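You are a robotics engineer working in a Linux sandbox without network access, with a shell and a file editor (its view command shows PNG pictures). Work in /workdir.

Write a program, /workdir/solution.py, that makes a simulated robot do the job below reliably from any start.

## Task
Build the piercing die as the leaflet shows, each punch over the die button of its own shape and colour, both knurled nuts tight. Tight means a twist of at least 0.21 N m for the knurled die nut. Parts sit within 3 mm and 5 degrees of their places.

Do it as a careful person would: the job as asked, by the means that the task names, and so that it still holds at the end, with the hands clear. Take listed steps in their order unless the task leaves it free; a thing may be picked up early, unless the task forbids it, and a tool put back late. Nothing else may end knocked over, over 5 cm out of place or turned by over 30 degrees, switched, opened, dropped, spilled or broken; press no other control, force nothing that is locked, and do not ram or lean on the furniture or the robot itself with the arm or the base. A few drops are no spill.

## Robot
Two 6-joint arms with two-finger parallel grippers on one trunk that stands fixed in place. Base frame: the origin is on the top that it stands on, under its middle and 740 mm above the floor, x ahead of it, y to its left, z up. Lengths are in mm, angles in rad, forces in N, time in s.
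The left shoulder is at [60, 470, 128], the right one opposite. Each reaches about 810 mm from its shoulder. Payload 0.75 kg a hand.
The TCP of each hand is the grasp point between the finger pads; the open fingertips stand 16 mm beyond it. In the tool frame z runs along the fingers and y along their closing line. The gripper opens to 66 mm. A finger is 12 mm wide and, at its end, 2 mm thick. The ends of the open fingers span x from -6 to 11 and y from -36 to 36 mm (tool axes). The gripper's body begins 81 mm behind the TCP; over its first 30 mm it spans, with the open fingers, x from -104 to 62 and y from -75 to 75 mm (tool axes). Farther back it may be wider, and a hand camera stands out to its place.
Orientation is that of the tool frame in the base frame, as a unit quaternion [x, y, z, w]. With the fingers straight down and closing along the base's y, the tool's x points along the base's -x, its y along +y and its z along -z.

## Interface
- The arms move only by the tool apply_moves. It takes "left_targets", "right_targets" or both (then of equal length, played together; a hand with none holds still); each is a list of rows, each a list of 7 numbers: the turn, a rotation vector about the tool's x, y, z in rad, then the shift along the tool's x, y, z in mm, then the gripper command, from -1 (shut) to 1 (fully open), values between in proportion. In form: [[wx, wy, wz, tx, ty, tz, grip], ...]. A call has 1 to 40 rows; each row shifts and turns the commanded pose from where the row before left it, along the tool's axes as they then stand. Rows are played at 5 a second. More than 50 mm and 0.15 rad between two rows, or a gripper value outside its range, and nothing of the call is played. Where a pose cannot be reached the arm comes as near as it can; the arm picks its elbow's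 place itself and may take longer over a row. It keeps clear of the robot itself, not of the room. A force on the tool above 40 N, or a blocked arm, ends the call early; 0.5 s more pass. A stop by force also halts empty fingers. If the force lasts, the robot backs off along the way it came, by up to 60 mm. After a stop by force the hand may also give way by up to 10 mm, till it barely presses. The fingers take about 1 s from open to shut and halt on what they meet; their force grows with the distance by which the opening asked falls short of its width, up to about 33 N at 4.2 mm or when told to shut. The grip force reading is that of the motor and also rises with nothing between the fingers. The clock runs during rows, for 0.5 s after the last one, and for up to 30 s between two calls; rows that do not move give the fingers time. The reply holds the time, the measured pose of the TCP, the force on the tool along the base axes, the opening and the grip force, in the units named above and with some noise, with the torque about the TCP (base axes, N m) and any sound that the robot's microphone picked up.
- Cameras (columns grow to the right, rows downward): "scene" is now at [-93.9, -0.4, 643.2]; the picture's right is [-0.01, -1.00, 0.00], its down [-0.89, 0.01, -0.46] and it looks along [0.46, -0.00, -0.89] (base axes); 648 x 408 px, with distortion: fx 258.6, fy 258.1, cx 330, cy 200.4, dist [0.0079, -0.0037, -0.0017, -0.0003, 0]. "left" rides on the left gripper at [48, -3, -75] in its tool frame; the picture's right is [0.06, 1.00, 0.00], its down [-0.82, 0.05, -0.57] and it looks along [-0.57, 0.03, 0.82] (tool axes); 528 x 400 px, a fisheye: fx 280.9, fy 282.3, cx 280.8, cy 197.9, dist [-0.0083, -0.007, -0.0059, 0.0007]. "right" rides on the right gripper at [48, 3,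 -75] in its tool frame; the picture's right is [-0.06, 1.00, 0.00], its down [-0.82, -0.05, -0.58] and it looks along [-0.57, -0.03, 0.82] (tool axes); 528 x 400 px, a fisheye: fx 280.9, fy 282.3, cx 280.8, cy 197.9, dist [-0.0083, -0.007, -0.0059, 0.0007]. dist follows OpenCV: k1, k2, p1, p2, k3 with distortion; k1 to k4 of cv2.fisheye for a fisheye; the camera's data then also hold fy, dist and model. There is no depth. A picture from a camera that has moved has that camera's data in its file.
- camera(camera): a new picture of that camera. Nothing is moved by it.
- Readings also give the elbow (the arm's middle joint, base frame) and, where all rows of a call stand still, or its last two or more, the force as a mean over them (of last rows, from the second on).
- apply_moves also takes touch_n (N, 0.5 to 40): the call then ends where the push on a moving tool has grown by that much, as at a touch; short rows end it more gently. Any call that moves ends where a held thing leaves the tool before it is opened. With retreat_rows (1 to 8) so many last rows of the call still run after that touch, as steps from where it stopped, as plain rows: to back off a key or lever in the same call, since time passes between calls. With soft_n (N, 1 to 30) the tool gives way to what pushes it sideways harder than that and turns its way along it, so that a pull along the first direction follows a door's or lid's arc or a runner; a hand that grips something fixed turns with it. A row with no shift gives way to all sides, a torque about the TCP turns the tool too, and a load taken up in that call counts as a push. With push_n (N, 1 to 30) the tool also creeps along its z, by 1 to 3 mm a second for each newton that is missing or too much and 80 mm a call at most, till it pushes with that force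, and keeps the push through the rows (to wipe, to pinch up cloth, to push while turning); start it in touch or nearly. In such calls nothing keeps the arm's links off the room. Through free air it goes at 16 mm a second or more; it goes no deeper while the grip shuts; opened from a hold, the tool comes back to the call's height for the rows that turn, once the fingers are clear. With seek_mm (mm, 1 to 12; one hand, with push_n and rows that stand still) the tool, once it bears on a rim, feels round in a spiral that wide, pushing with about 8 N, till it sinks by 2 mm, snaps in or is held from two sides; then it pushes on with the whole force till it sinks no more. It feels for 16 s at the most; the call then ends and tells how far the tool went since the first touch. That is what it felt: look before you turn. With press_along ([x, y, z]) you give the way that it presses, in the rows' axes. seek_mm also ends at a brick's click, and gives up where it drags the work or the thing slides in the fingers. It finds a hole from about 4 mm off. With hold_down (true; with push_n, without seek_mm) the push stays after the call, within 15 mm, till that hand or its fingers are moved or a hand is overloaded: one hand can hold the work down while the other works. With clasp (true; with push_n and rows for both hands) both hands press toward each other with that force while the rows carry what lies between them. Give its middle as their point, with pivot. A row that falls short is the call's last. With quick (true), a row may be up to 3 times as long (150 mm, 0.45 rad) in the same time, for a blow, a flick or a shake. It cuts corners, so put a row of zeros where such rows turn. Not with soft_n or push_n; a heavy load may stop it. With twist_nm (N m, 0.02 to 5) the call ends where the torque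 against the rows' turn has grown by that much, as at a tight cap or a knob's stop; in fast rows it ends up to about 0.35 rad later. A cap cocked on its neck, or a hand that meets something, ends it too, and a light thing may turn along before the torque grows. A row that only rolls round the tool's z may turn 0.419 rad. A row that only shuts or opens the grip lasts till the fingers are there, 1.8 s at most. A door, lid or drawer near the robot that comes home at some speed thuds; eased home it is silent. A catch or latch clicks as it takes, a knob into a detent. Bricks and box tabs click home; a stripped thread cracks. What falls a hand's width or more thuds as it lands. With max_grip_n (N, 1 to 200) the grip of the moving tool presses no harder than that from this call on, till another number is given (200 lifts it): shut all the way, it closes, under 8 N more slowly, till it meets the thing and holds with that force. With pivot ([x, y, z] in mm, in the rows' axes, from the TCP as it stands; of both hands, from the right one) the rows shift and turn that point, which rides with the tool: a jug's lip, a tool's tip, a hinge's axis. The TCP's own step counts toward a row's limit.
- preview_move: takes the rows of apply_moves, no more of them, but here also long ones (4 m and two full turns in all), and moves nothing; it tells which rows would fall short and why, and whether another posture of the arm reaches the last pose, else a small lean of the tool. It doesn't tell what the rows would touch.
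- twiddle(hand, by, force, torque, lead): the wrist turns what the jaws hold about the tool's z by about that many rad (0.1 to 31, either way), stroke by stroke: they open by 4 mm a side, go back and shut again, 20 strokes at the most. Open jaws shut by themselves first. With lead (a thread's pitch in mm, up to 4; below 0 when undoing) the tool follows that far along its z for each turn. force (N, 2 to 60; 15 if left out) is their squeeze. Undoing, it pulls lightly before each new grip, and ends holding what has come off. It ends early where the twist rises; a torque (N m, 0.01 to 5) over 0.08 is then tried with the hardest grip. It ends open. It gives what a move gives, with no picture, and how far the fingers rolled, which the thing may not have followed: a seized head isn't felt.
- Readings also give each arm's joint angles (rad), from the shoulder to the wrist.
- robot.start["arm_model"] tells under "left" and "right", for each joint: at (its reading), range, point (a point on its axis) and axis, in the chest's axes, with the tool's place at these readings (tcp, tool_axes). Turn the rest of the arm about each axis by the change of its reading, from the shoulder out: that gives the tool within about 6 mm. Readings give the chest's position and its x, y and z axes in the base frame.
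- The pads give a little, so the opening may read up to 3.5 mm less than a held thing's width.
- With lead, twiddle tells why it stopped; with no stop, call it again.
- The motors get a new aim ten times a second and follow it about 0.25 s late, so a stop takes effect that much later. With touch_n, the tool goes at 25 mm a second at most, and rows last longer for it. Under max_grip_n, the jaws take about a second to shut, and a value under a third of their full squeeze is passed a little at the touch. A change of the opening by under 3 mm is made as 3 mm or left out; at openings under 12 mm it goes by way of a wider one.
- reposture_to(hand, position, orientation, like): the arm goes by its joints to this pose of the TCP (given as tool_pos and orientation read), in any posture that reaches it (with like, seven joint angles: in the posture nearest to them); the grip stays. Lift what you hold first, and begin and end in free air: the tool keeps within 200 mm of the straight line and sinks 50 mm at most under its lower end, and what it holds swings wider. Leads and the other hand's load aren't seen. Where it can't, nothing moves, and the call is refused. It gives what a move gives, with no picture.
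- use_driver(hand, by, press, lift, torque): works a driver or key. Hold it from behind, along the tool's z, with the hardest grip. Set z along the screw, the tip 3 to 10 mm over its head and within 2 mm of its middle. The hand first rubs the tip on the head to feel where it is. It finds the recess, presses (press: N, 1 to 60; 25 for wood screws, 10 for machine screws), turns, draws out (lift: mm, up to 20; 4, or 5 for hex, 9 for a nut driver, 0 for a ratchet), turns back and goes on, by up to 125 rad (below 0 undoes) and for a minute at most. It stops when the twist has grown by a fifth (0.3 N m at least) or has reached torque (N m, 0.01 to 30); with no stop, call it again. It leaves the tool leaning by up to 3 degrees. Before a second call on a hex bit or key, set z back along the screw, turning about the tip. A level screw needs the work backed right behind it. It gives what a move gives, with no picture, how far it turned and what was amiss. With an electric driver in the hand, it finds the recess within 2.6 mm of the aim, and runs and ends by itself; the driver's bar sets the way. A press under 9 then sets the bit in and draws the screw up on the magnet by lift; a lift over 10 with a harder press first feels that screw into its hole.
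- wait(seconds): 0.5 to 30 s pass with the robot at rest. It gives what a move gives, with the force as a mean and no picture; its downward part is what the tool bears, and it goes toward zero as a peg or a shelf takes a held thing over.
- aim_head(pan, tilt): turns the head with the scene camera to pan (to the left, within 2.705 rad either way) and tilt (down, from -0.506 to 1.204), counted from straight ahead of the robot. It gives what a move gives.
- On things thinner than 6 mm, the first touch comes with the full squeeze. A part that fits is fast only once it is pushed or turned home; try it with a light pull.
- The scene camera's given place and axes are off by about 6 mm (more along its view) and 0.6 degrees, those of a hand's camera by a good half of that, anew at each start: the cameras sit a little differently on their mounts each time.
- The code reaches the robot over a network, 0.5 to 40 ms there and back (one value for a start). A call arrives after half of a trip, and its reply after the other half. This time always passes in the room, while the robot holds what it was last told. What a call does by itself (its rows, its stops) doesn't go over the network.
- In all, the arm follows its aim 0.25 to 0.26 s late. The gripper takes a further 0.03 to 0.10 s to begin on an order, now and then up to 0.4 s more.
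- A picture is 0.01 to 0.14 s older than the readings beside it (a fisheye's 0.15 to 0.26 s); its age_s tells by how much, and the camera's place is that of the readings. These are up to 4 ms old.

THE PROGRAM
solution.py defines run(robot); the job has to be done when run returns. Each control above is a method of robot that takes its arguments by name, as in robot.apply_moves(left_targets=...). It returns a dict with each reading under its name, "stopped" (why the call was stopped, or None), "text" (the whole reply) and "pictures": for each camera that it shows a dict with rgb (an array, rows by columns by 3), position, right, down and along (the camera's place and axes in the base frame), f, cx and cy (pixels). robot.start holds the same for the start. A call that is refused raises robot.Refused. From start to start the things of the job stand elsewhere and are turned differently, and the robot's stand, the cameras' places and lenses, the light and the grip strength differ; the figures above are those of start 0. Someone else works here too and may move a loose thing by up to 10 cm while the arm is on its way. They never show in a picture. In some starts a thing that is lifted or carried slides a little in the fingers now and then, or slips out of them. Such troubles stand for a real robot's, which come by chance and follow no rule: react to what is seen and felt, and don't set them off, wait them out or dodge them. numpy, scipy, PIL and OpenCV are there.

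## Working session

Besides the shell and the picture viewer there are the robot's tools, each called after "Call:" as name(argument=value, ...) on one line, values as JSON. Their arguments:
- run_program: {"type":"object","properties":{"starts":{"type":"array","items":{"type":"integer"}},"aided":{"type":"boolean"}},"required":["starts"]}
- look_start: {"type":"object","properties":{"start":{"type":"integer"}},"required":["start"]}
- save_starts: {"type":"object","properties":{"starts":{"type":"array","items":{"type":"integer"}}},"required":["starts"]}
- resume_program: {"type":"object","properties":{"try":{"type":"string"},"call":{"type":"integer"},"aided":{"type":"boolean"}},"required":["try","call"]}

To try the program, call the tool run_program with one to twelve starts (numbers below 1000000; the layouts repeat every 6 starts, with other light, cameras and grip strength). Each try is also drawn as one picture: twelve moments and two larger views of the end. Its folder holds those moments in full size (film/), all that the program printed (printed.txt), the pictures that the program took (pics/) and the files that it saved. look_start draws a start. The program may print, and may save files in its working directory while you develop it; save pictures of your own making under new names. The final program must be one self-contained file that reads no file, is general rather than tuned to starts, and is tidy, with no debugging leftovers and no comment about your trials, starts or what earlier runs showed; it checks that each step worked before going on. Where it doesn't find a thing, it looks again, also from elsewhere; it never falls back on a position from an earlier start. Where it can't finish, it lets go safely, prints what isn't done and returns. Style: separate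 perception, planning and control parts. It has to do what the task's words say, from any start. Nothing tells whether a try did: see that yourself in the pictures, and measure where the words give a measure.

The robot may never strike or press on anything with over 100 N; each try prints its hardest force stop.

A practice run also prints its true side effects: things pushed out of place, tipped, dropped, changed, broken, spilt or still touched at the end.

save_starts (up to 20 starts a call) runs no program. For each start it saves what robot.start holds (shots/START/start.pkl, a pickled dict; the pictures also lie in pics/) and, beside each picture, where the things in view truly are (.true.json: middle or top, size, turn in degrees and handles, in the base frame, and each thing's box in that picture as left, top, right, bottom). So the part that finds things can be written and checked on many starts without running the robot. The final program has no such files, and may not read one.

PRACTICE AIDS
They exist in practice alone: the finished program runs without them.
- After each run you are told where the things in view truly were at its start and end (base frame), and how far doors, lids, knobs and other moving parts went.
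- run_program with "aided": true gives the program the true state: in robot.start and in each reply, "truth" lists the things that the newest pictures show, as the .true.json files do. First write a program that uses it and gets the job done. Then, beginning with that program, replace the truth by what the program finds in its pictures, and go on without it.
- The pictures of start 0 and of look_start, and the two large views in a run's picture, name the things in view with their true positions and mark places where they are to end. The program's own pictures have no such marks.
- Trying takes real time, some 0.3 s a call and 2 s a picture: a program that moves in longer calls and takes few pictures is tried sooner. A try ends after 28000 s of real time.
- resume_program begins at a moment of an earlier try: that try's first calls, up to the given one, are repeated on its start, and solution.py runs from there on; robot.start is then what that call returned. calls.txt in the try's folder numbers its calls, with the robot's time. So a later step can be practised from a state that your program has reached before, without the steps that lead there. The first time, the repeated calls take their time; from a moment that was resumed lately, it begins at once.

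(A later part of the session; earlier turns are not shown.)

```bash
cd /workdir; cat src/20_perception.py src/25_survey.py
```

```text
# =============================================================== perception

Body = namedtuple('Body', 'shape pose')
Fit = namedtuple('Fit', 'pose quality count information scores')
Seen = namedtuple('Seen', 'points pixels normals lengths labels')
ORIENTATIONS = 8


def blocked(bodies, eye, points):
    """Which points lie behind or inside one of the bodies, seen from eye."""
    hidden = np.zeros(len(points), bool)
    for shape, pose in bodies:
        back = invert(pose)
        start = carry(back, eye)
        rays = carry(back, points) - start
        lengths = (rays ** 2).sum(1)
        for solid in shape.solids:
            towards = solid.centre - start
            reach = np.clip(rays @ towards / lengths, 0, 1)
            near = np.flatnonzero(((rays * reach[:, None] - towards) ** 2).sum(1) < solid.radius ** 2)
            if len(near):
                speed = rays[near] @ solid.normals.T
                speed[np.abs(speed) < 1e-9] = 1e-9
                meets = (solid.offsets - 0.2 - solid.normals @ start) / speed
                enter = np.where(speed < 0, meets, 0).max(1)
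                leave = np.where(speed > 0, meets, 1).min(1)
                hidden[near] |= np.maximum(enter, 0) < np.minimum(leave, 1)
    return hidden


def gain(brightness):
    """How much more a step counts in the dark."""
    return ((np.maximum(brightness, 0) + 4) / 104) ** -0.4


class View:
    """One picture, the place that it was taken from, and what of the robot stands in the way."""

    def __init__(self, picture, pose=None, screens=()):
        self.picture = picture
        self.image = picture['rgb'].astype(np.float32)
        self.pose = self.stated_pose(picture) if pose is None else pose
        self.screens = list(screens)
        self._ridges = {}

    @staticmethod
    def stated_pose(picture):
        axes = np.array([picture['right'], picture['down'], picture['along']]).T
        return frame(nearest_rotation(axes), picture['position'])

    def project(self, points):
        x, y, z = np.moveaxis(carry(invert(self.pose), points), -1, 0)
        picture = self.picture
        k = picture.get('dist', np.zeros(5))
        if picture.get('model') == 'fisheye':
            radius = np.hypot(x, y) + 1e-9
            angle = np.minimum(np.arctan2(radius, z), 1.5)
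            a2 = angle * angle
            scale = angle * (1 + a2 * (k[0] + a2 * (k[1] + a2 * (k[2] + a2 * k[3])))) / radius
            u, v = x * scale, y * scale
        else:
            x, y = (np.clip(side / np.maximum(z, 1e-3), -2.5, 2.5) for side in (x, y))
            r2 = x * x + y * y
            scale = 1 + r2 * (k[0] + r2 * (k[1] + r2 * k[4]))
            u = x * scale + 2 * k[2] * x * y + k[3] * (r2 + 2 * x * x)
            v = y * scale + k[2] * (r2 + 2 * y * y) + 2 * k[3] * x * y
        return np.stack([picture['f'] * u + picture['cx'],
                         picture.get('fy', picture['f']) * v + picture['cy']], -1)

    def covers(self, pixels, margin=4):
        rows, columns = self.image.shape[:2]
        inside = ((pixels > margin) & (pixels < (columns - 1 - margin, rows - 1 - margin))).all(-1)
        if self.picture.get('model') == 'fisheye':
            off_centre = pixels - (self.picture['cx'], self.picture['cy'])
            inside &= np.linalg.norm(off_centre, axis=-1) < 0.98 * self.picture['f'] - margin
        return inside

    def shows(self, points, others=()):
        return self.covers(self.project(points)) & ~blocked([*self.screens, *others], self.pose[:3, 3], points)

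    def colours(self, pixels):
        grid = np.atleast_2d(pixels[..., 0]).astype(np.float32), np.atleast_2d(pixels[..., 1]).astype(np.float32)
        values = cv2.remap(self.image, *grid, cv2.INTER_CUBIC, borderMode=cv2.BORDER_REPLICATE)
        return values.reshape(*pixels.shape[:-1], 3)

    def edges_of(self, shape, pose, others=()):
        """The edges of a shape that this view would show if it stood at pose."""
        edges = shape.edges(carry(invert(pose), self.pose[:3, 3]))
        points = carry(pose, edges.points)
        pixels = self.project(points)
        along = self.project(carry(pose, edges.points + 0.1 * edges.tangents)) - pixels
        length = np.linalg.norm(along, axis=1)
        normals = np.c_[-along[:, 1], along[:, 0]] / (length[:, None] + 1e-9)
        apart = ((self.project(points + np.outer(edges.rises, pose[:3, 2])) - pixels) * normals).sum(1)
        keep = np.flatnonzero(self.covers(pixels) & (length > 0.015) & ((edges.rises == 0) | (np.abs(apart) > 3)))
        keep = keep[~blocked([Body(shape, pose), *self.screens, *others], self.pose[:3, 3], points[keep])]
        return Seen(points[keep], pixels[keep], normals[keep], length[keep], edges.labels[keep])

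    def nearest_edges(self, pixels, normals, reach):
        """Offset and strength of the likeliest brightness step along each normal."""
        steps = np.arange(-reach - 2, reach + 2.01, 0.5)
        line = pixels[:, None] + steps[None, :, None] * normals[:, None]
        sideways = (normals[:, ::-1] * (1, -1))[:, None]
        profile = sum(self.colours(line + side * sideways) for side in (-1, 0, 1)) / 3
        slope = np.linalg.norm(gaussian_filter1d(profile, 1.0, axis=1, order=1), axis=2) * 2
        peaks = np.zeros(slope.shape, bool)
        peaks[:, 1:-1] = (slope[:, 1:-1] > slope[:, :-2]) & (slope[:, 1:-1] >= slope[:, 2:])
        strength = slope * gain(gaussian_filter1d(profile.mean(2), 3.0, axis=1))
        peaks &= (strength > 4) & (np.abs(steps) <= reach)
        merit = np.where(peaks, np.sqrt(strength) * np.exp(-0.5 * (steps / (0.7 * reach)) ** 2), 0)
        rows, best = np.arange(len(pixels)), np.clip(merit.argmax(1), 1, len(steps) - 2)
        before, peak, after = (slope[rows, best + k] for k in (-1, 0, 1))
        bend = np.minimum(before - 2 * peak + after, -1e-6)
        found = merit.max(1) > 0
        return np.where(found, steps[best] + 0.25 * (before - after) / bend, 0), np.where(found, strength[rows, best], 0)

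    def ridges(self, slack):
        """Per direction, how clearly an edge runs within slack pixels of each pixel."""
        if slack not in self._ridges:
            smooth = cv2.GaussianBlur(self.image, (0, 0), 0.9)
            gx, gy = cv2.Sobel(smooth, -1, 1, 0) / 8, cv2.Sobel(smooth, -1, 0, 1) / 8
            xx, yy, xy = (gx * gx).sum(2), (gy * gy).sum(2), (gx * gy).sum(2)
            size = np.sqrt(xx + yy) + 1e-6
            clarity = size ** 2 / (size ** 2 + (6 / gain(smooth.mean(2))) ** 2)
            disc = cv2.getStructuringElement(cv2.MORPH_ELLIPSE, (2 * slack + 1, 2 * slack + 1))
            maps = []
            for angle in np.arange(ORIENTATIONS) * np.pi / ORIENTATIONS:
                c, s = float(np.cos(angle)), float(np.sin(angle))
                share = (xx * c * c + 2 * xy * c * s + yy * s * s) / size ** 2
                maps.append(cv2.GaussianBlur(cv2.dilate(clarity * share ** 4, disc), (0, 0), 0.5 + 0.4 * slack))
            maps = np.array(maps)
            self._ridges[slack] = maps - 0.5 * maps.mean(0)
        return self._ridges[slack]


def pixel_motion(view, seen, pivot):
    """How far each seen edge moves along its normal per unit of twist about pivot."""
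    steps = np.r_[[0.01] * 3, [1e-4] * 3]
    return np.array([((view.project(carry(about(pivot, twist), seen.points)) - seen.pixels) * seen.normals).sum(1)
                     for twist in np.diag(steps)]).T / steps


def align(view, shape, start, expected, pivot, covariance, others=(), reaches=(4, 3, 2, 2, 1.5)):
    """Pull a shape from start onto the picture's edges, held by a Gaussian belief round expected."""
    stiffness = np.linalg.inv(covariance)
    pose = start
    for reach in reaches:
        seen = view.edges_of(shape, pose, others)
        if len(seen.points) < 8:
            return Fit(pose, 0.0, 0, np.zeros((6, 6)), {})
        offsets, strengths = view.nearest_edges(seen.pixels, seen.normals, reach)
        motion = pixel_motion(view, seen, pivot)
        strayed = to_twist(invert(pivot) @ pose @ invert(expected) @ pivot)
        step = np.zeros(6)
        for round_ in range(6):
            misses = offsets - motion @ step
            scale = reach * (0.5 if round_ < 2 else 0.28)
            weights = strengths / (strengths + 15) / (1 + (misses / scale) ** 2)
            information = (motion.T * weights) @ motion
            step = np.linalg.solve(information + stiffness, (motion.T * weights) @ offsets - stiffness @ strayed)
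        pose = about(pivot, step) @ pose
    blur = np.hypot(0.8, shape.roughness * view.picture['f'] / distance(view.pose, pose))
    scores = strengths ** 2 / (strengths ** 2 + 50) * np.exp(-0.5 * ((offsets - motion @ step) / blur) ** 2)
    by_label = {str(label): scores[seen.labels == label] for label in np.unique(seen.labels)}
    return Fit(pose, float(np.average(scores, weights=seen.lengths)), len(scores), information, by_label)


def sweep(view, shape, expected, pivot, covariance, others=(), keep=3):
    """Try the shape all over the believed range; returns the best few poses and the grid's slack."""
    seen = view.edges_of(shape, expected, others)
    if len(seen.points) < 8:
        return [expected], 1
    seen = Seen(*(column[::max(1, len(seen.points) // 110)] for column in seen))
    motion = pixel_motion(view, seen, pivot)
    root = np.linalg.cholesky(covariance)
    power, modes = np.linalg.eigh(root.T @ motion.T @ motion @ root / len(motion))
    sizes, modes = np.sqrt(np.maximum(power[-3:], 0)), (root @ modes)[:, -3:]
    pitch = 1.3
    while np.prod(2 * np.round(3 * sizes / pitch) + 1) > 5000:
        pitch *= 1.2
    counts = np.round(3 * sizes / pitch).astype(int)
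    grid = np.stack(np.meshgrid(*(np.arange(-n, n + 1) for n in counts), indexing='ij'), -1).reshape(-1, 3)
    deviations = grid * pitch / np.maximum(sizes, 1e-6)
    twists = deviations @ modes.T
    local = carry(invert(pivot), seen.points)[None]
    swing = np.cross(twists[:, None, 3:], local)
    moved = local + twists[:, None, :3] + swing + 0.5 * np.cross(twists[:, None, 3:], swing)
    pixels = view.project(carry(pivot, moved))
    slack = int(round(0.7 * pitch))
    maps = view.ridges(slack)
    bins = np.round(np.arctan2(seen.normals[:, 1], seen.normals[:, 0]) / np.pi * ORIENTATIONS).astype(int)
    at = np.clip(np.round(pixels).astype(int), 0, (maps.shape[2] - 1, maps.shape[1] - 1))
    scores = (maps[bins % ORIENTATIONS, at[..., 1], at[..., 0]] * view.covers(pixels)) @ seen.lengths / seen.lengths.sum()
    scores -= 0.003 * (deviations ** 2).sum(1)
    poses, floor = [], 0.7 * scores.max()
    while len(poses) < keep and (not poses or scores.max() > floor):
        best = scores.argmax()
        poses.append(about(pivot, twists[best]) @ expected)
        scores[np.abs(grid - grid[best]).max(1) <= 2] = -9
    return poses, slack


def locate(view, shape, expected, covariance, others=(), pivot=None):
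    """Find a shape near an expected pose.  The covariance is taken in pivot's axes, else the shape's own."""
    pivot = expected if pivot is None else pivot
    starts, slack = sweep(view, shape, expected, pivot, covariance, others)
    reaches = (*np.arange(2 + 2 * slack, 4, -2), 4, 3, 2, 2, 1.5)
    fits = [align(view, shape, start, expected, pivot, covariance, others, reaches) for start in starts]
    return max(fits, key=lambda fit: fit.quality)


def simplest(fits, margin=0.09):
    """The first of some fits that none of the others beats clearly."""
    return next(fit for fit in fits if fit.quality > max(fit.quality for fit in fits) - margin)


def label_score(fit, *labels):
    scores = [fit.scores[label] for label in labels if label in fit.scores]
    return float(np.concatenate(scores).mean()) if scores else 0.0


def find_mount(pictures, stated):
    """The camera's pose in the fingers' frame, from pictures (with their gaps) of the fingers."""
    mount, covariance = stated, spread(4, 5, 0, 0)
    for picture, gap in pictures * 2:
        whole, outlines = finger_shape(round(gap, 1)), Shape()
        outlines.pieces = whole.pieces
        fit = locate(View(picture, mount), outlines, np.eye(4), covariance)
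        if fit.quality > 0.4:
            posterior = np.linalg.inv(np.linalg.inv(covariance) + fit.information)
            mount, covariance = invert(fit.pose) @ mount, posterior + spread(0.1, 0.1, 0, 0)
    return mount


# A tint is a stretch in (log red/green, log blue/green), both counted from the table's colour.
TINTS = {'table': ((0.02, 0.01), (-0.3, -0.1)), 'grey': ((0.11, 0.11), (0.2, 0.16)),
         'cream': ((0.16, 0.03), (0.25, -0.05)), 'red': ((0.6, 0.03), (1.5, 0.0)),
         'bronze': ((0.45, -0.19), (0.8, -0.42)), 'yellow': ((0.14, -0.16), (0.36, -0.6)),
         'blue': ((-0.04, 0.19), (-0.22, 0.65))}
CELL = 2.5
GRID = np.stack(np.meshgrid(np.arange(-220, 520, CELL), np.arange(-620, 620, CELL), [0.0], indexing='ij'), -1)[:, :, 0]
BETWEEN_ARMS = (GRID[..., 0] > -110) & (np.abs(GRID[..., 1]) < 470)
WORKTOP = BETWEEN_ARMS & (GRID[..., 0] < 440)


def cells(points):
    """Row and column of GRID under each point."""
    return (np.asarray(points)[..., :2] - GRID[0, 0, :2]) / CELL


def paint(canvas, corners, value):
    """Fill the convex outline round some (column, row) points."""
    outline = cv2.convexHull(np.round(np.clip(corners, -2000, 2000) * 16).astype(np.int32))
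    cv2.fillConvexPoly(canvas, outline, float(value), shift=4)


def disc(radius):
    return cv2.getStructuringElement(cv2.MORPH_ELLIPSE, (2 * int(radius) + 1,) * 2)


def silhouette(view, bodies):
    mask = np.zeros(view.image.shape[:2], np.float32)
    eye = invert(view.pose)
    for shape, pose in bodies:
        for solid in shape.solids:
            corners = carry(pose, solid.corners)
            corners = corners[carry(eye, corners)[:, 2] > 5]
            if len(corners) > 2:
                paint(mask, view.project(corners), 1)
    return mask


@lru_cache(maxsize=1)
def tint_shares(view):
    """For each tint, how much each pixel looks like it."""
    levels = np.log(cv2.GaussianBlur(view.image, (0, 0), 0.7) + 10)
    features = np.dstack([levels[..., 0] - levels[..., 1], levels[..., 2] - levels[..., 1], levels.mean(2)])
    greenish = (features[..., 0] + features[..., 1] < -0.06) & (features[..., 2] > 4.0)
    table = GRID[WORKTOP][::23]
    at = np.round(view.project(table[view.shows(table)])).astype(int)
    at = at[greenish[at[:, 1], at[:, 0]]]
    features -= np.median(features[at[:, 1], at[:, 0]], 0) if len(at) > 20 else (-0.15, -0.11, 4.9)
    gaps = []
    for pale, deep in np.array(list(TINTS.values()), np.float32):
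        offset, run = features[..., :2] - pale, deep - pale
        gaps.append(((offset - np.clip(offset @ run / (run @ run), 0, 1)[..., None] * run) ** 2).sum(2))
    odds = np.exp((np.min(gaps, 0) - gaps) / (2 * 0.045 ** 2))
    shares = dict(zip(TINTS, odds / odds.sum(0)))

    # Sheen bleaches the table: grow it into whatever differs only gradually from it.
    bare = np.float32(shares['table'] ** 4)
    for _ in range(6):
        around = cv2.GaussianBlur(features * bare[..., None], (0, 0), 7) / (cv2.GaussianBlur(bare, (0, 0), 7)[..., None] + 1e-6)
        alike = np.exp(-0.5 * (((features - around) / np.float32((0.045, 0.045, 0.13))) ** 2).sum(2) ** 2)
        bare = np.float32(np.maximum(shares['table'] ** 4, alike))
    glare = np.clip((view.image.min(2) - 225) / 20, 0, 1)
    thing = np.maximum((1 - shares['table']) * (1 - alike), glare)
    brighter = np.clip((features - around)[..., 2] / 0.3 + 0.4, 0, 1)
    shares['metal'] = np.maximum(shares['grey'] + shares['cream'], glare)
    shares['light'] = shares['metal'] * np.clip(brighter + 0.4, 0, 1)
    shares['dark'] = shares['grey'] * (1 - 0.7 * brighter) * (1 - glare)
    shares['blue'] = shares['blue'] + 0.2 * shares['grey']
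    shares['yellow'] = np.maximum(shares['yellow'] + 0.3 * shares['cream'], 0.5 * glare)
    shares['cream'] = np.maximum(shares['cream'] + 0.3 * shares['grey'], 0.5 * glare)
    return {'thing': thing, **{tint: share * thing for tint, share in shares.items()}}


class Find(namedtuple('Find', 'kind pose merit quality', defaults=(0.0,))):
    @property
    def middle(self):
        return carry(self.pose, self.kind.shape.middle)


class Watch:
    """Tells from the head's pictures where something may have come to lie since the first of them."""

    def __init__(self, view, movable):
        self.view, self.first = view, self._levels(view)
        self.covered = self.suspect = silhouette(view, movable)

    @staticmethod
    def _levels(view):
        return cv2.GaussianBlur(np.log(view.image + 10), (0, 0), 0.8)

    def update(self, view):
        change = self._levels(view) - self.first
        changed = np.linalg.norm(change - np.median(change, (0, 1)), axis=2) > 0.15
        self.suspect = cv2.dilate(np.maximum(np.float32(changed), self.covered), disc(2))

    def denies(self, points, others):
        """Which of these points are in plain view with nothing new at them."""
        columns, rows = np.float32(self.view.project(points)).T[:, None]
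        return self.view.shows(points, others) & (cv2.remap(self.suspect, columns, rows, cv2.INTER_NEAREST)[0] == 0)


class Survey:
    """Finds things on the table, or on top of a support, in one picture: blots of their tint, then their edges."""

    def __init__(self, view, known=(), ground=WORKTOP, support=None):
        self.view = view
        self.shares = dict(tint_shares(view))
        self.known = list(known)
        self.open = np.float32(view.covers(np.indices(view.image.shape[1::-1]).T, 0))
        self._pixels = {}
        self.ground, self.level = ground, 0.0
        if support:
            slab = carry(support.pose, support.kind.shape.solids[0].corners)
            self.ground, self.level = np.zeros(WORKTOP.shape, np.uint8), slab[:, 2].max() + BEVEL
            paint(self.ground, cells(slab)[:, ::-1], 1)
            self.shares['thing'] = self.shares['thing'] * np.maximum(1 - 2 * self.shares[support.kind.tint], 0)
        self.explain([body for body in (*known, *view.screens) if not support or body.pose is not support.pose])

    def explain(self, bodies):
        self.open *= 1 - cv2.dilate(silhouette(self.view, bodies), disc(1))

    def _flat(self, tint, z):
        if z not in self._pixels:
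            self._pixels[z] = self.view.project(GRID + z * UP).astype(np.float32)
        pixels = self._pixels[z]
        return cv2.remap(self.shares[tint] * self.open, pixels, None, cv2.INTER_LINEAR)

    def blots(self, kind, rest, count):
        """The likeliest poses of a kind that lies as in rest, by tint and footprint."""
        corners = carry(rest, kind.shape.corners if kind.falls else kind.shape.solids[0].corners)
        shift_to_middle = shift(*-carry(rest, kind.shape.middle) * (1, 1, 0))
        rest, corners = shift_to_middle @ rest, carry(shift_to_middle, corners)
        heights = [round(z) for z in self.level + np.linspace(0.15, 0.9, 3) * corners[:, 2].max()]
        inside = np.mean([self._flat(kind.tint, z) + 0.3 * self._flat('thing', z) for z in heights], 0) / 1.3 * self.ground
        outside = np.min([self._flat('thing', z) for z in heights], 0)
        reach = int(np.hypot(corners[:, 0], corners[:, 1]).max() / CELL) + 5
        period = np.pi / 2 if kind.turns == 4 and tilt(rest) < 0.1 else np.pi
        yaws = [0.0] if kind.turns == 0 and abs(rest[2, 2]) > 0.9 else np.arange(0, period, min(0.27, 4 / reach))
        best, best_yaw = np.full(GRID.shape[:2], -1.0), np.zeros(GRID.shape[:2])
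        for yaw in yaws:
            stamp = np.zeros((2 * reach + 1,) * 2, np.float32)
            paint(stamp, carry(planar(0, 0, yaw), corners)[:, 1::-1] / CELL + reach, 1)
            border = cv2.dilate(stamp, disc(4)) - cv2.dilate(stamp, disc(1))
            score = cv2.filter2D(inside, -1, stamp / stamp.sum()) - 0.8 * cv2.filter2D(outside, -1, border / border.sum())
            best_yaw[score > best] = yaw
            best = np.maximum(best, score)
        finds = []
        while len(finds) < count and best.max() > 0.15:
            cell = np.unravel_index(best.argmax(), best.shape)
            finds.append(Find(kind, planar(*GRID[cell][:2], best_yaw[cell], self.level) @ rest, float(best[cell])))
            cv2.circle(best, (int(cell[1]), int(cell[0])), max(10, reach // 2), -1, -1)
        return finds

    def candidates(self, kind, rests=(np.eye(4),), count=3):
        """Blots that have been fitted to the edges, the best first."""
        finds, uneven = [], (1.2, 0.04) if self.level else (0, 0)
        for rest in rests:
            for blot in self.blots(kind, rest, count):
                level = frame(position=carry(blot.pose, kind.shape.middle))
                size = np.ptp(kind.shape.corners, axis=0).max()
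                for half_turn in (0, np.pi) if kind.turns == 1 or abs(rest[2, 2]) < 0.9 else (0,):
                    start = about(level, (0, 0, 0, 0, 0, half_turn)) @ blot.pose
                    fit = locate(self.view, kind.shape, start, spread(2.5, *uneven, min(0.15, 5 / size)), self.known, level)
                    merit = blot.merit * fit.quality * (1 if rest[2, 2] > 0.9 else 0.88)
                    finds.append(Find(kind, fit.pose, merit, fit.quality * (fit.count > 20)))
        return sorted(finds, key=lambda find: -find.merit)

    def stands_out(self, find):
        """Whether something fills a find's outline and ends there, unlike the rim of something larger."""
        inside = silhouette(self.view, [Body(find.kind.shape, find.pose)])
        scale = self.view.picture['f'] / distance(self.view.pose, find.pose)
        border = cv2.dilate(inside, disc(max(3, 8 * scale))) - cv2.dilate(inside, disc(max(1, 2 * scale)))
        filled, crowded, tinted = ((self.shares[tint] * self.open * area).sum() / ((self.open * area).sum() + 1)
                                   for tint, area in (('thing', inside), ('thing', border), (find.kind.tint, border)))
        return filled > 0.42 and crowded < 0.5 and min(crowded, tinted) < 0.32

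    def share_out(self, kinds):
        """One find for each of these kinds that shows, the surest first, no two on one spot."""
        pool = {kind.name: self.candidates(kind, count=5 if kind.width < 30 and kind.width else 2) for kind in kinds}
        finds, wanted = [], [kind.name for kind in kinds]
        for find in sorted((find for finds in pool.values() for find in finds), key=lambda find: -find.merit):
            free = all(distance(find.pose, other.pose) > 18 for other in finds)
            if find.kind.name in wanted and free and find.merit > 0.08:
                finds.append(find)
                wanted.remove(find.kind.name)
        self.explain([Body(find.kind.shape, find.pose) for find in finds])
        return finds

    def bare(self):
        """The cells of GRID that show table or things already explained."""
        return cv2.blur(self._flat('thing', 0), (7, 7)) < 0.4

    def table_top(self, places):
        """The bare cells among and round these places."""
        among = np.zeros(GRID.shape[:2], np.uint8)
        paint(among, cells([np.zeros(3), *(pose[:3, 3] for pose in places)])[:, ::-1], 1)
        return (cv2.dilate(among, disc(70 / CELL)) > 0) & self.bare()

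    def misses(self, kind, pose, others):
        """Whether the place of a thing is in plain view and does not have its tint."""
        place = silhouette(self.view, [Body(kind.shape, pose)]) * (1 - silhouette(self.view, others))
        return place.sum() > 60 and np.average(self.shares[kind.tint], weights=place) < 0.26

    def _top_share(self, kind, pose):
        """How much the place where a standing thing would have its top looks like its tint."""
        top = carry(pose, np.c_[polygon(0.8 * kind.width, 8), np.full(8, kind.shape.height)])
        return cv2.remap(self.shares[kind.tint], np.float32([self.view.project(top)]), None, cv2.INTER_LINEAR).mean()

    def centred(self, rack):
        """The rack's pose, slid along until its sockets are under the punches; its own ends may be hidden."""
        return max((rack @ shift(x) for x in range(-18, 19)), key=lambda pose: sum(
            max(self._top_share(kind, pose @ socket) for socket in RACK_SOCKETS) for kind in PUNCHES.values()))

    def rack_contents(self, rack, kinds):
        """Which of these kinds stands in which of the rack's sockets."""
        def find_at(kind, place):
            fit = locate(self.view, kind.shape, place, spread(1.5, 0, 0, 0), [Body(RACK.shape, rack)])
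            return Find(kind, place, fit.quality * (0.3 + self._top_share(kind, fit.pose)))

        table = [[find_at(kind, rack @ socket) for socket in RACK_SOCKETS] for kind in kinds]
        order = max(permutations(range(len(RACK_SOCKETS)), len(kinds)),
                    key=lambda order: sum(row[k].merit for row, k in zip(table, order)))
        finds = [row[k] for row, k in zip(table, order)]
        self.explain([Body(RACK.shape, rack), *(Body(find.kind.shape, find.pose) for find in finds)])
        return finds
```

```bash
cd /workdir; cat src/30_arm.py src/35_world.py
```

```text
# ================================================================ arm model

JOINTS = [0, 1, 3, 4, 5, 6]
SHOULDER, ELBOW, ROLL, LIGHT_JOINTS = 1, 2, 5, [0, 4, 5]


class Kinematics:
    """The arm as its motors tell it."""

    def __init__(self, start, side):
        model = start['arm_model'][side]
        chest = frame(np.array(start['chest axes']).T, start['chest position'])
        self.rest = np.array(model['at'])[JOINTS]
        self.limits = np.array(model['range'])[JOINTS]
        self.points = carry(chest, np.array(model['point'])[JOINTS])
        axes = np.array(model['axis'])[JOINTS] @ chest[:3, :3].T
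        self.axes = axes / np.linalg.norm(axes, axis=1)[:, None]
        self.tool = chest @ frame(nearest_rotation(np.array(model['tool_axes']).T), model['tcp'])
        self.shoulder, self.sense = self.points[1], np.sign(self.axes[0][2])
        self.wrist = carry(invert(self.tool), self.points[4])
        self.span = np.linalg.norm(self.points[2] - self.points[1]) + np.linalg.norm(self.points[4] - self.points[2])

    def chain(self, joints):
        """The tool's pose, and a point on and the direction of each joint's axis."""
        rotation, offset = np.eye(3), np.zeros(3)
        points, axes = np.empty((6, 3)), np.empty((6, 3))
        for k, angle in enumerate(joints - self.rest):
            points[k], axes[k] = rotation @ self.points[k] + offset, rotation @ self.axes[k]
            rotation = rotation @ rotation_of(self.axes[k] * angle)
            offset = points[k] - rotation @ self.points[k]
        return frame(rotation, offset) @ self.tool, points, axes

    def pose(self, joints):
        return self.chain(joints)[0]

    def solve(self, target, seed):
        """The joints nearest to seed that put the tool at target, or None."""
        joints = np.array(seed, float)
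        for _ in range(40):
            pose, points, axes = self.chain(joints)
            miss = np.r_[target[:3, 3] - pose[:3, 3], vector_of(target[:3, :3] @ pose[:3, :3].T)]
            if np.abs(miss[:3]).max() < 0.003 and np.abs(miss[3:]).max() < 2e-5:
                return joints
            jacobian = np.vstack([np.cross(axes, pose[:3, 3] - points).T, axes.T])
            step = np.linalg.solve(jacobian + 1e-9 * np.eye(6), miss)
            joints += step * min(1, 0.4 / np.abs(step).max())
        return None

    def reconcile(self, reading, joints):
        """The joints that agree best with both rounded readings, the tool's pose and the joints' angles."""
        pose, points, axes = self.chain(joints)
        jacobian = np.vstack([np.cross(axes, pose[:3, 3] - points).T / 0.08, axes.T / 0.001])
        miss = np.r_[(reading - pose)[:3, 3] / 0.08, vector_of(reading[:3, :3] @ pose[:3, :3].T) / 0.001]
        return joints + np.linalg.solve(jacobian.T @ jacobian + np.eye(6) / 0.0004 ** 2, jacobian.T @ miss)

    def stretch(self, target):
        """The share of its full length that the arm needs to put the tool at target."""
        return np.linalg.norm(carry(target, self.wrist) - self.shoulder) / self.span

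    def seed(self, target):
        """An elbow-up posture with the hand hanging down near target."""
        out = carry(target, self.wrist) - self.shoulder
        swing = np.arctan2(out[1], out[0])
        return np.array([self.sense * swing, 0.1, 1.5, 0.0, 1.55, self.sense * wrap(swing - heading(target))])

    def levers(self, joints, point):
        """Torque on each joint, in N m, per newton that pulls a point in the tool's frame down."""
        pose, points, axes = self.chain(joints)
        return np.cross(axes, carry(pose, point) - points) @ -UP / 1000

    def burden(self, joints, payload):
        """Rough torque on each joint from the arm's own weight and a payload in kg, in N m."""
        pose, points, axes = self.chain(joints)
        masses = ((2, 0.9, 0.3 * points[1] + 0.7 * points[2]), (3, 0.5, (points[2] + points[3]) / 2),
                  (4, 0.4, (points[3] + points[4]) / 2), (6, 0.8, carry(pose, (-10, 0, -110))),
                  (6, payload, carry(pose, (0, 0, TIP_Z))))
        torque = np.zeros(6)
        for count, mass, centre in masses:
            lever = centre - points[:count]
            torque[:count] += (axes[:count, 1] * lever[:, 0] - axes[:count, 0] * lever[:, 1]) * mass * 0.00981
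        return torque


Sighting = namedtuple('Sighting', 'joints burden tool pivot information visit')


class Calibration:
    """Where the tool truly is, learnt from pictures of things whose place is known.

    The unknowns are the joints' offsets, their give under the arm's weight, a twist
    at the arm's foot, one at the tool, and a small one that holds for the present visit only.
    """

    DOUBT = np.r_[0.025, 0.025, 0.025, 0.05, 0.05, 0.05, 1e-6, 0.001, 0.002, 0.008, 0.008, 1e-6,
                  7, 7, 1.0, 0.002, 0.002, 0.025, 1.2, 1.2, 2.0, 0.007, 0.007, 0.007,
                  0.35, 0.35, 0.35, 0.002, 0.002, 0.002]

    def __init__(self, kinematics, centre=np.eye(4)):
        self.kinematics, self.centre = kinematics, centre
        self.payload = 0.0
        self.values = np.zeros(len(self.DOUBT))
        self.covariance = np.diag(self.DOUBT ** 2)
        self.sightings = []
        self.visit = 0

    def burden(self, joints):
        return self.kinematics.burden(joints, self.payload)

    def _bend(self, burden):
        return self.values[:6] + self.values[6:12] * burden

    def _foot(self, present=True):
        return about(self.centre, self.values[12:18] + present * self.values[24:])

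    def _pose(self, joints, burden, present):
        flange = self.kinematics.pose(joints + self._bend(burden))
        return self._foot(present) @ flange @ from_twist(self.values[18:24])

    def pose(self, joints):
        return self._pose(joints, self.burden(joints), True)

    def solve(self, target, seed):
        """The readings at which the tool truly is at target, or None."""
        flange = invert(self._foot()) @ target @ invert(from_twist(self.values[18:24]))
        bent = self.kinematics.solve(flange, seed + self.values[:6])
        return None if bent is None else bent - self._bend(self.burden(bent - self.values[:6]))

    def _jacobian(self, joints, burden, pivot, present):
        pose, points, axes = self.kinematics.chain(joints + self._bend(burden))
        screws = np.vstack([np.cross(points, axes).T, axes.T])
        foot = adjoint(self.centre)
        return adjoint(invert(pivot)) @ np.hstack([screws, screws * burden, foot, adjoint(pose), foot * present])

    def motion(self, joints, pivot):
        """The tool's twist, in pivot's axes, per unit of each joint."""
        return self._jacobian(joints, self.burden(joints), pivot, True)[:, :6]

    def doubt(self, joints, pivot):
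        """Covariance, in pivot's axes, of the error of pose(joints)."""
        jacobian = self._jacobian(joints, self.burden(joints), pivot, True)
        return jacobian @ self.covariance @ jacobian.T + spread(0.4, 0.4, 0.002, 0.002)

    def new_visit(self):
        self.visit += 1
        self.values[24:] = 0
        self._refit()

    def learn(self, joints, tool, pivot, information):
        self.sightings.append(Sighting(joints, self.burden(joints), tool, pivot, information, self.visit))
        self.sightings = self.sightings[:10] + self.sightings[10:][-30:]
        self._refit()

    def _refit(self):
        for _ in range(3 if len(self.sightings) < 10 else 2):
            normal = np.diag(self.DOUBT ** -2.0)
            pull = -normal @ self.values
            for joints, burden, tool, pivot, information, visit in self.sightings:
                present = visit == self.visit
                slop = spread(0.25, 0.3, 0.0012, 0.0008) if present else spread(0.45, 0.5, 0.0025, 0.002)
                weight = information @ np.linalg.inv(np.eye(6) + slop @ information)
                miss = to_twist(invert(pivot) @ tool @ invert(self._pose(joints, burden, present)) @ pivot)
                if len(self.sightings) > 4:
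                    weight = weight / max(1.0, miss @ weight @ miss / 25)
                jacobian = self._jacobian(joints, burden, pivot, present)
                normal += jacobian.T @ weight @ jacobian
                pull += jacobian.T @ weight @ miss
            self.covariance = np.linalg.inv(normal)
            self.values += self.covariance @ pull


class Friction:
    """By how much each joint's command has to lead it.

    The lead is a sag plus a band on the side of travel; both grow with the joint's load.
    Columns: sag, sag per N m, band, band per N m.
    """

    USUAL_LOAD = np.array([0, 6.3, 3.7, 0, 0, 0])
    GUESS = np.array([[-2, 0, 2.8, 0], [-15, -6.5, 18, 3.5], [-3, -7, 7, 1],
                      [10, 0, 3.5, 0], [-1, -10, 4, 0], [-4, 0, 3.5, 0]]) * 1e-3
    DOUBT = np.array([[2, 0, 1, 0], [8, 2, 4, 1.2], [5, 3, 2, 1],
                      [6, 8, 1.5, 0], [5, 8, 1.5, 0], [4, 0, 1.5, 0]]) * 1e-3
    SCATTER = np.array([1.4, 2.0, 2.2, 2.0, 2.0, 2.2]) * 1e-3

    def __init__(self):
        self.values = self.GUESS.copy()
        self.covariance = np.array([np.diag(row ** 2) for row in self.DOUBT])

    def state(self):
        return self.values.copy(), self.covariance.copy()

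    def restore(self, state):
        self.values, self.covariance = state

    def _terms(self, burden, directions):
        load = burden - self.USUAL_LOAD
        return np.c_[np.ones(6), load, directions, directions * load]

    def lead(self, burden, directions):
        return (self._terms(burden, directions) * self.values).sum(1)

    def learn(self, burden, directions, lead, stuck):
        """Take in the lead at which each driven joint came to rest; a stuck one needs more than that."""
        terms = self._terms(burden, directions)
        surprises = lead - self.lead(burden, directions)
        for k in np.flatnonzero(directions):
            if stuck[k] and surprises[k] * directions[k] < 0:
                continue
            covariance = self.covariance[k] + np.diag(np.array([0.55, 0, 0.25, 0]) * self.SCATTER[k]) ** 2
            gain = covariance @ terms[k] / (terms[k] @ covariance @ terms[k] + self.SCATTER[k] ** 2)
            self.values[k] += gain * (surprises[k] + stuck[k] * directions[k] * 0.001)
            self.covariance[k] = covariance - np.outer(gain, terms[k] @ covariance)
        self.values[:, 2] = np.clip(self.values[:, 2], 0.4 * self.GUESS[:, 2], 2 * self.GUESS[:, 2])

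# ==================================================== what is known of the table

STOCK = [seat.kind for seats in STEPS for seat in seats]
RACKED = [PILLAR, PILLAR, *PUNCHES.values()]
POOR_FIT, GOOD_FIT, SURE_FIT = 0.35, 0.45, 0.5


def kept_level(old, new, point):
    """The old pose, slid and turned on its support until a point of the thing is in line with the new pose's."""
    start, end = carry(old, point), carry(new, point)
    return planar(*end[:2], heading(new @ invert(old))) @ shift(*-start[:2]) @ old


class Thing:
    """A part, and what is known of its place.  A lost one keeps the pose where it was last known to be."""

    def __init__(self, kind, pose, lost=False):
        self.kind, self.pose, self.lost = kind, pose, lost
        self.seat = None
        self.seen_by = None
        self.shunned = []

    def lose(self, why):
        """Count the thing as lost; returns the setback to raise."""
        self.lost, self.seat, self.seen_by = True, None, None
        return Setback(f'the {self.kind.name} {why}')

    @property
    def body(self):
        return Body(self.kind.shape, self.pose)

    @property
    def middle(self):
        return carry(self.pose, self.kind.shape.middle)

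    @property
    def upright(self):
        return tilt(self.pose) < 0.3


class World:
    """The die, the rack and the parts.  The die, as the head first saw it, is the reference for all."""

    def __init__(self, shoulders):
        self.robot = Body(robot_shape(shoulders), np.eye(4))
        self.die = self.rack = None
        self.things = []
        self.tightenings = list(TIGHTENINGS)
        self.ground = self.table_top = self.watch = None
        self.pin_scores = np.zeros(2)

    def bodies(self, *without):
        fixed = [self.robot, Body(BASE.shape, self.die), Body(RACK.shape, self.rack)] if self.things else [self.robot]
        return fixed + [thing.body for thing in self.things if thing not in without and not thing.lost]

    def near(self, pose, *without):
        return [body for body in self.bodies(*without)[1:] if distance(body.pose, pose) < 190]

    def vacant(self, seats):
        return [seat for seat in seats if not any(thing.seat is seat for thing in self.things)]

    def loose(self, kind):
        return [thing for thing in self.things if thing.kind is kind and not thing.seat]

    def undone(self):
        unfitted = [f'fitting the {seat.kind.name}' for seats in STEPS for seat in self.vacant(seats)]
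        return unfitted + ['tightening the nuts'] * bool(self.tightenings)

    def has_entered(self, thing, seat):
        """Whether a thing is so far into a seat that it need not be taken up again."""
        x, y, z = (thing.pose - self.die @ seat.place)[:3, 3]
        return thing.upright and np.hypot(x, y) < 4 and z < seat.release + 3

    def berth(self, thing):
        """The free socket of the rack or seat of the die that a thing is in or over, in the base frame; or None."""
        berths = [seat._replace(place=self.die @ seat.place) for seats in STEPS for seat in self.vacant(seats)]
        berths += [Seat(kind, self.rack @ socket, RACK.shape.height - socket[2, 3], doubt=4)
                   for kind, socket in product(RACKED, RACK_SOCKETS)
                   if all(distance(body.pose, self.rack @ socket) > 14 for body in self.bodies(thing)[3:])]
        return next((berth for berth in berths if berth.kind is thing.kind and thing.upright
                     and np.linalg.norm((berth.place - thing.pose)[:2, 3]) < 14), None)

    def depth_of(self, thing):
        """How far a thing has to be drawn straight up before it is free."""
        berth = self.berth(thing)
        return max(0.0, berth.place[2, 3] + berth.entry - thing.pose[2, 3]) if berth else 0.0

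    def survey(self, view):
        """Find everything in a picture from the head; a part that does not show counts as lost."""
        survey = Survey(view, [self.robot])
        finds = survey.share_out([BASE]) + survey.share_out([RACK, STRIPPER, PLATE, SHOE])
        places = {find.kind.name: find.pose for find in finds}
        if BASE.name not in places or RACK.name not in places:
            raise Setback('the die and the rack are not both in view')
        self.die, self.rack = places[BASE.name], survey.centred(places[RACK.name])
        finds += survey.rack_contents(self.rack, RACKED)
        finds += survey.share_out([SPRING, SPRING, NUT, NUT, *BUTTONS.values()])
        self.ground = cv2.morphologyEx(np.uint8(survey.bare() & BETWEEN_ARMS), cv2.MORPH_CLOSE, disc(30 / CELL))
        self.table_top = survey.table_top([find.pose for find in finds])
        self.things = [Thing(kind, self.die, lost=True) for kind in STOCK]
        for find in finds:
            for thing in [thing for thing in self.things if thing.lost and thing.kind is find.kind][:1]:
                thing.pose, thing.lost = find.pose, False
        self.watch = Watch(view, self.bodies()[3:])

    def recount(self, view):
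        """Count those things on the table as lost that the head no longer sees in their places."""
        survey = Survey(view)
        for thing in self.things:
            on_table = not (thing.seat or thing.lost or self.berth(thing))
            if on_table and survey.misses(thing.kind, thing.pose, self.bodies(thing)):
                trace('RECOUNT', thing.kind.name)  #dev
                thing.lose('has been moved')

    def supports(self, thing):
        """The flat things near a small one that it may have fallen on."""
        slabs = [Thing(BASE, self.die), Thing(RACK, self.rack), *(other for other in self.things if other.kind.long and not other.lost)]
        return [slab for slab in slabs if thing.kind.falls
                and (np.abs(carry(invert(slab.pose), thing.middle)) < slab.kind.shape.bounds[1] + (70, 70, 300)).all()]

    def search(self, view, thing, wary):
        """Where in a view a lost thing might stand or lie, the likeliest first.

        If wary, only places count where the head has seen a change or can't see.
        """
        bodies, finds = self.bodies(), self.search_berth(view, thing)
        for support in [None, *self.supports(thing)]:
            survey = Survey(view, bodies, self.ground, support)
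            if wary and np.allclose(view.pose, self.watch.view.pose, atol=1):
                survey.open *= self.watch.suspect
            for find in survey.candidates(thing.kind, [np.eye(4), *thing.kind.falls], 2 if support else 3):
                core = carry(find.pose, thing.kind.shape.core)
                belief = 1 - (blocked(bodies, 1e5 * UP, core) | wary & self.watch.denies(core, bodies)).mean()
                if belief > 0.55 and survey.stands_out(find):
                    finds.append(find._replace(merit=find.merit * belief * (0.7 if support else 1)))
        finds.sort(key=lambda find: -find.merit)
        trace('search', thing.kind.name, *(f'{f.middle.round()} t{tilt(f.pose) / DEG:.0f} m{f.merit:.2f} q{f.quality:.2f};' for f in finds[:4]))  #dev
        if finds: trace_fit('search ' + thing.kind.name, view, thing.kind.shape, thing.pose, Fit(finds[0].pose, finds[0].quality, 0, 0, 0), self.near(finds[0].pose))  #dev
        return finds

    def search_berth(self, view, thing):
        """A find of a lost thing in the berth that it was last at, as a list of one or none."""
        berth = self.berth(thing)
        if not berth:
            return []
        shape, place = thing.kind.shape, planar(*berth.place[:2, 3], heading(thing.pose), berth.place[2, 3])
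        heights = [(0, 0.3), *((height, 3) for height in np.arange(4, berth.entry + 8, 8))]
        fit = simplest([locate(view, shape, shift(z=height) @ place, spread(berth.doubt, doubt, 0.02, 0.03), self.near(place))
                        for height, doubt in heights])
        trace_fit('berth ' + thing.kind.name, view, thing.kind.shape, place, fit, self.near(place))  #dev
        x, y, z = carry(fit.pose, shape.middle) - carry(place, shape.middle)
        find = Find(thing.kind, shift(x, y, max(0, z)) @ place, 0.6 * fit.quality, fit.quality + SURE_FIT - GOOD_FIT)
        return [find] if fit.quality > GOOD_FIT and fit.count > 20 else []

    def take_find(self, thing, pose):
        """Count a lost thing as found at pose.  How a standing punch is turned hardly shows, so that is kept."""
        if thing.kind.keyed and thing.upright and tilt(pose) < 0.3:
            pose = planar(*pose[:2, 3], heading(thing.pose), pose[2, 3])
        thing.pose, thing.lost = pose, False

    def sight_die(self, arm, picture):
        """Teach an arm where it truly is, from a picture that shows the die."""
        view, tool = arm.view(picture), arm.pose
        others = self.near(self.die)[1:]
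        fit = locate(view, BASE.shape, self.die, arm.calibration.doubt(arm.joints, self.die), others)
        trace_fit('die', view, BASE.shape, self.die, fit, others)  #dev
        if fit.quality < GOOD_FIT or fit.count < 40:
            return None
        arm.calibration.learn(arm.joints, self.die @ invert(fit.pose) @ tool, self.die, fit.information)
        arm.carry_load()
        return fit

    def weigh_pins(self, view):
        """Gather evidence on which of the die's long sides the pins are."""
        for k, die in enumerate((self.die, self.die @ turn(z=np.pi))):
            fit = align(view, BASE.shape, die, die, die, spread(0.3, 0.3, 0.001, 0.001), reaches=(2,))
            self.pin_scores[k] += np.sum(fit.scores.get('pin', 0))

    def orient_die(self):
        trace('pins', self.pin_scores)  #dev
        if self.pin_scores[1] > self.pin_scores[0]:
            self.die, self.pin_scores = self.die @ turn(z=np.pi), self.pin_scores[::-1]

    def examine(self, arm, picture, thing):
        """Find a resting thing near where it is believed to be; returns its pose as the arm reckons it, or None."""
        kind, view, pivot = thing.kind, arm.view(picture), frame(position=thing.middle)
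        size = np.ptp(carry(thing.pose, kind.shape.corners), axis=0)[:2].max()
        may_turn = bool(kind.closings) if abs(thing.pose[2, 2]) > 0.9 else True
        spins = [0.0]
        if thing.seen_by == arm.side:
            doubt = spread(1.5, 0, 0, min(0.04, 2 / size) * may_turn)
        else:
            doubt = spread(5, 0, 0, min(0.12, 8 / size) * may_turn)
            if kind.closings and thing.upright:
                spins = {1: [0.0, np.pi], 4: [0.0, -np.pi / 6, np.pi / 6]}.get(kind.turns, spins)
        covariance, others = doubt + arm.calibration.doubt(arm.joints, pivot), self.near(thing.pose, thing)
        fits = [locate(view, kind.shape, thing.pose @ turn(z=spin), covariance, others, pivot) for spin in spins]
        fit = max(fits, key=lambda fit: fit.quality + label_score(fit, 'pin', 'round', 'cross'))
        trace_fit(kind.name, view, kind.shape, thing.pose, fit, others)  #dev
        if fit.quality < GOOD_FIT:
            return None
        thing.pose, thing.seen_by = kept_level(thing.pose, fit.pose, kind.shape.middle), arm.side
        return fit.pose

    def examine_load(self, arm, picture, fresh=False):
        """Find how the held thing sits in the fingers; returns whether it shows there.

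        One picture tells depth poorly, so the simplest account that fits is taken: the thing
        has stayed, or slid straight down, or also swung about the closing line, or also turned.
        """
        thing, view, tool = arm.load, arm.view(picture), arm.pose
        kind, others = thing.kind, self.near(thing.pose, thing)
        pads = carry(tool, (TIP_X, 0, TIP_Z - 4))
        pivot = planar(*pads[:2], heading(tool), pads[2])

        def account(around, across, down, swing, yaw=0.008 if kind.closings else 0.001):
            deviations = np.array([across, 0.5, down, 0.002, swing, yaw])
            return locate(view, kind.shape, around, np.diag(deviations ** 2), others, pivot)

        fits = [account(thing.pose, 0.8 if fresh else 0.03, 0.01, 0.001),
                account(thing.pose, 0.01, 9 if kind.tall else 3, 0.001)]
        fits.append(account(simplest(fits).pose, 0.15, 3, 0.06))
        if kind.keyed and thing.upright and not fresh:
            fits.append(account(simplest(fits).pose, 0.15, 1.5, 0.03, 0.15))
        # A pillar mirrors what is round it, so it never fits as well as the other parts.
        if simplest(fits).quality < (POOR_FIT if kind is PILLAR else SURE_FIT):
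            wide = account(thing.pose, 3, 7, 0.2)
            fits.append(wide._replace(quality=wide.quality - 0.04))
        fit = simplest(fits, 0.14 if fresh else 0.09)
        trace('  load', ['stayed', 'SLID', 'SWUNG', 'WIDE', 'WIDE'][[f is fit for f in fits].index(True)], [round(f.quality, 2) for f in fits], (to_twist(invert(pivot) @ fit.pose @ invert(thing.pose) @ pivot) / (1, 1, 1, DEG, DEG, DEG)).round(1))  #dev
        trace_fit('held ' + kind.name, view, kind.shape, thing.pose, fit, others)  #dev
        if fit.quality > POOR_FIT:
            arm.held = invert(tool) @ fit.pose
            arm.carry_load()
        return fit.quality > POOR_FIT

    def is_home(self, view, thing):
        """Whether a thing shows at its pose, and not clearly better higher up or askew."""
        kind, others = thing.kind, self.near(self.die, thing)
        home, free = (locate(view, kind.shape, thing.pose, spread(0.6, up, lean, 0.03 * bool(kind.turns)), others)
                      for up, lean in ((0.3, 0.003), (4, 0.03)))
        trace_fit('seated ' + kind.name, view, kind.shape, thing.pose, home, others)  #dev
        trace_fit('free ' + kind.name, view, kind.shape, thing.pose, free, others)  #dev
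        astray = (free.pose - thing.pose)[2, 3] > 3 or tilt(free.pose) > 4 * DEG
        return free.quality > POOR_FIT and (not astray or home.quality > free.quality - 0.12)

    def play(self, view, seat):
        """How far the parts that guide a seat's part lie from their places, as a motion of the seat."""
        leading = PILLAR if seat.kind in (SPRING, PLATE) else PLATE
        guides = [thing for thing in self.things if thing.seat and thing.kind is leading
                  and (seat.kind is not SPRING or distance(thing.seat.place, seat.place) < 40)]
        twists = []
        for guide in guides:
            doubt = spread(0.2, 0.05, 0.008, 0) if leading is PILLAR else spread(0.8, 0.1, 0.001, 0.005)
            place = self.die @ guide.seat.place
            fit = locate(view, leading.shape, place, doubt, self.near(self.die, guide))
            trace_fit('guide ' + leading.name, view, leading.shape, place, fit, self.near(self.die, guide))  #dev
            found = kept_level(place, fit.pose, (0, 0, leading.shape.height))
            if fit.quality > GOOD_FIT and distance(found, place) < 2.3:
                guide.pose = guide.pose @ from_twist(to_twist(invert(guide.pose) @ found) * fit.count / (fit.count + 40))
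            twists.append([*(guide.pose - place)[:3, 3], 0, 0, heading(guide.pose @ invert(place)) * (leading is PLATE)])
        return about(frame(position=self.die[:3, 3]), np.mean(twists, 0)) if twists else np.eye(4)
```

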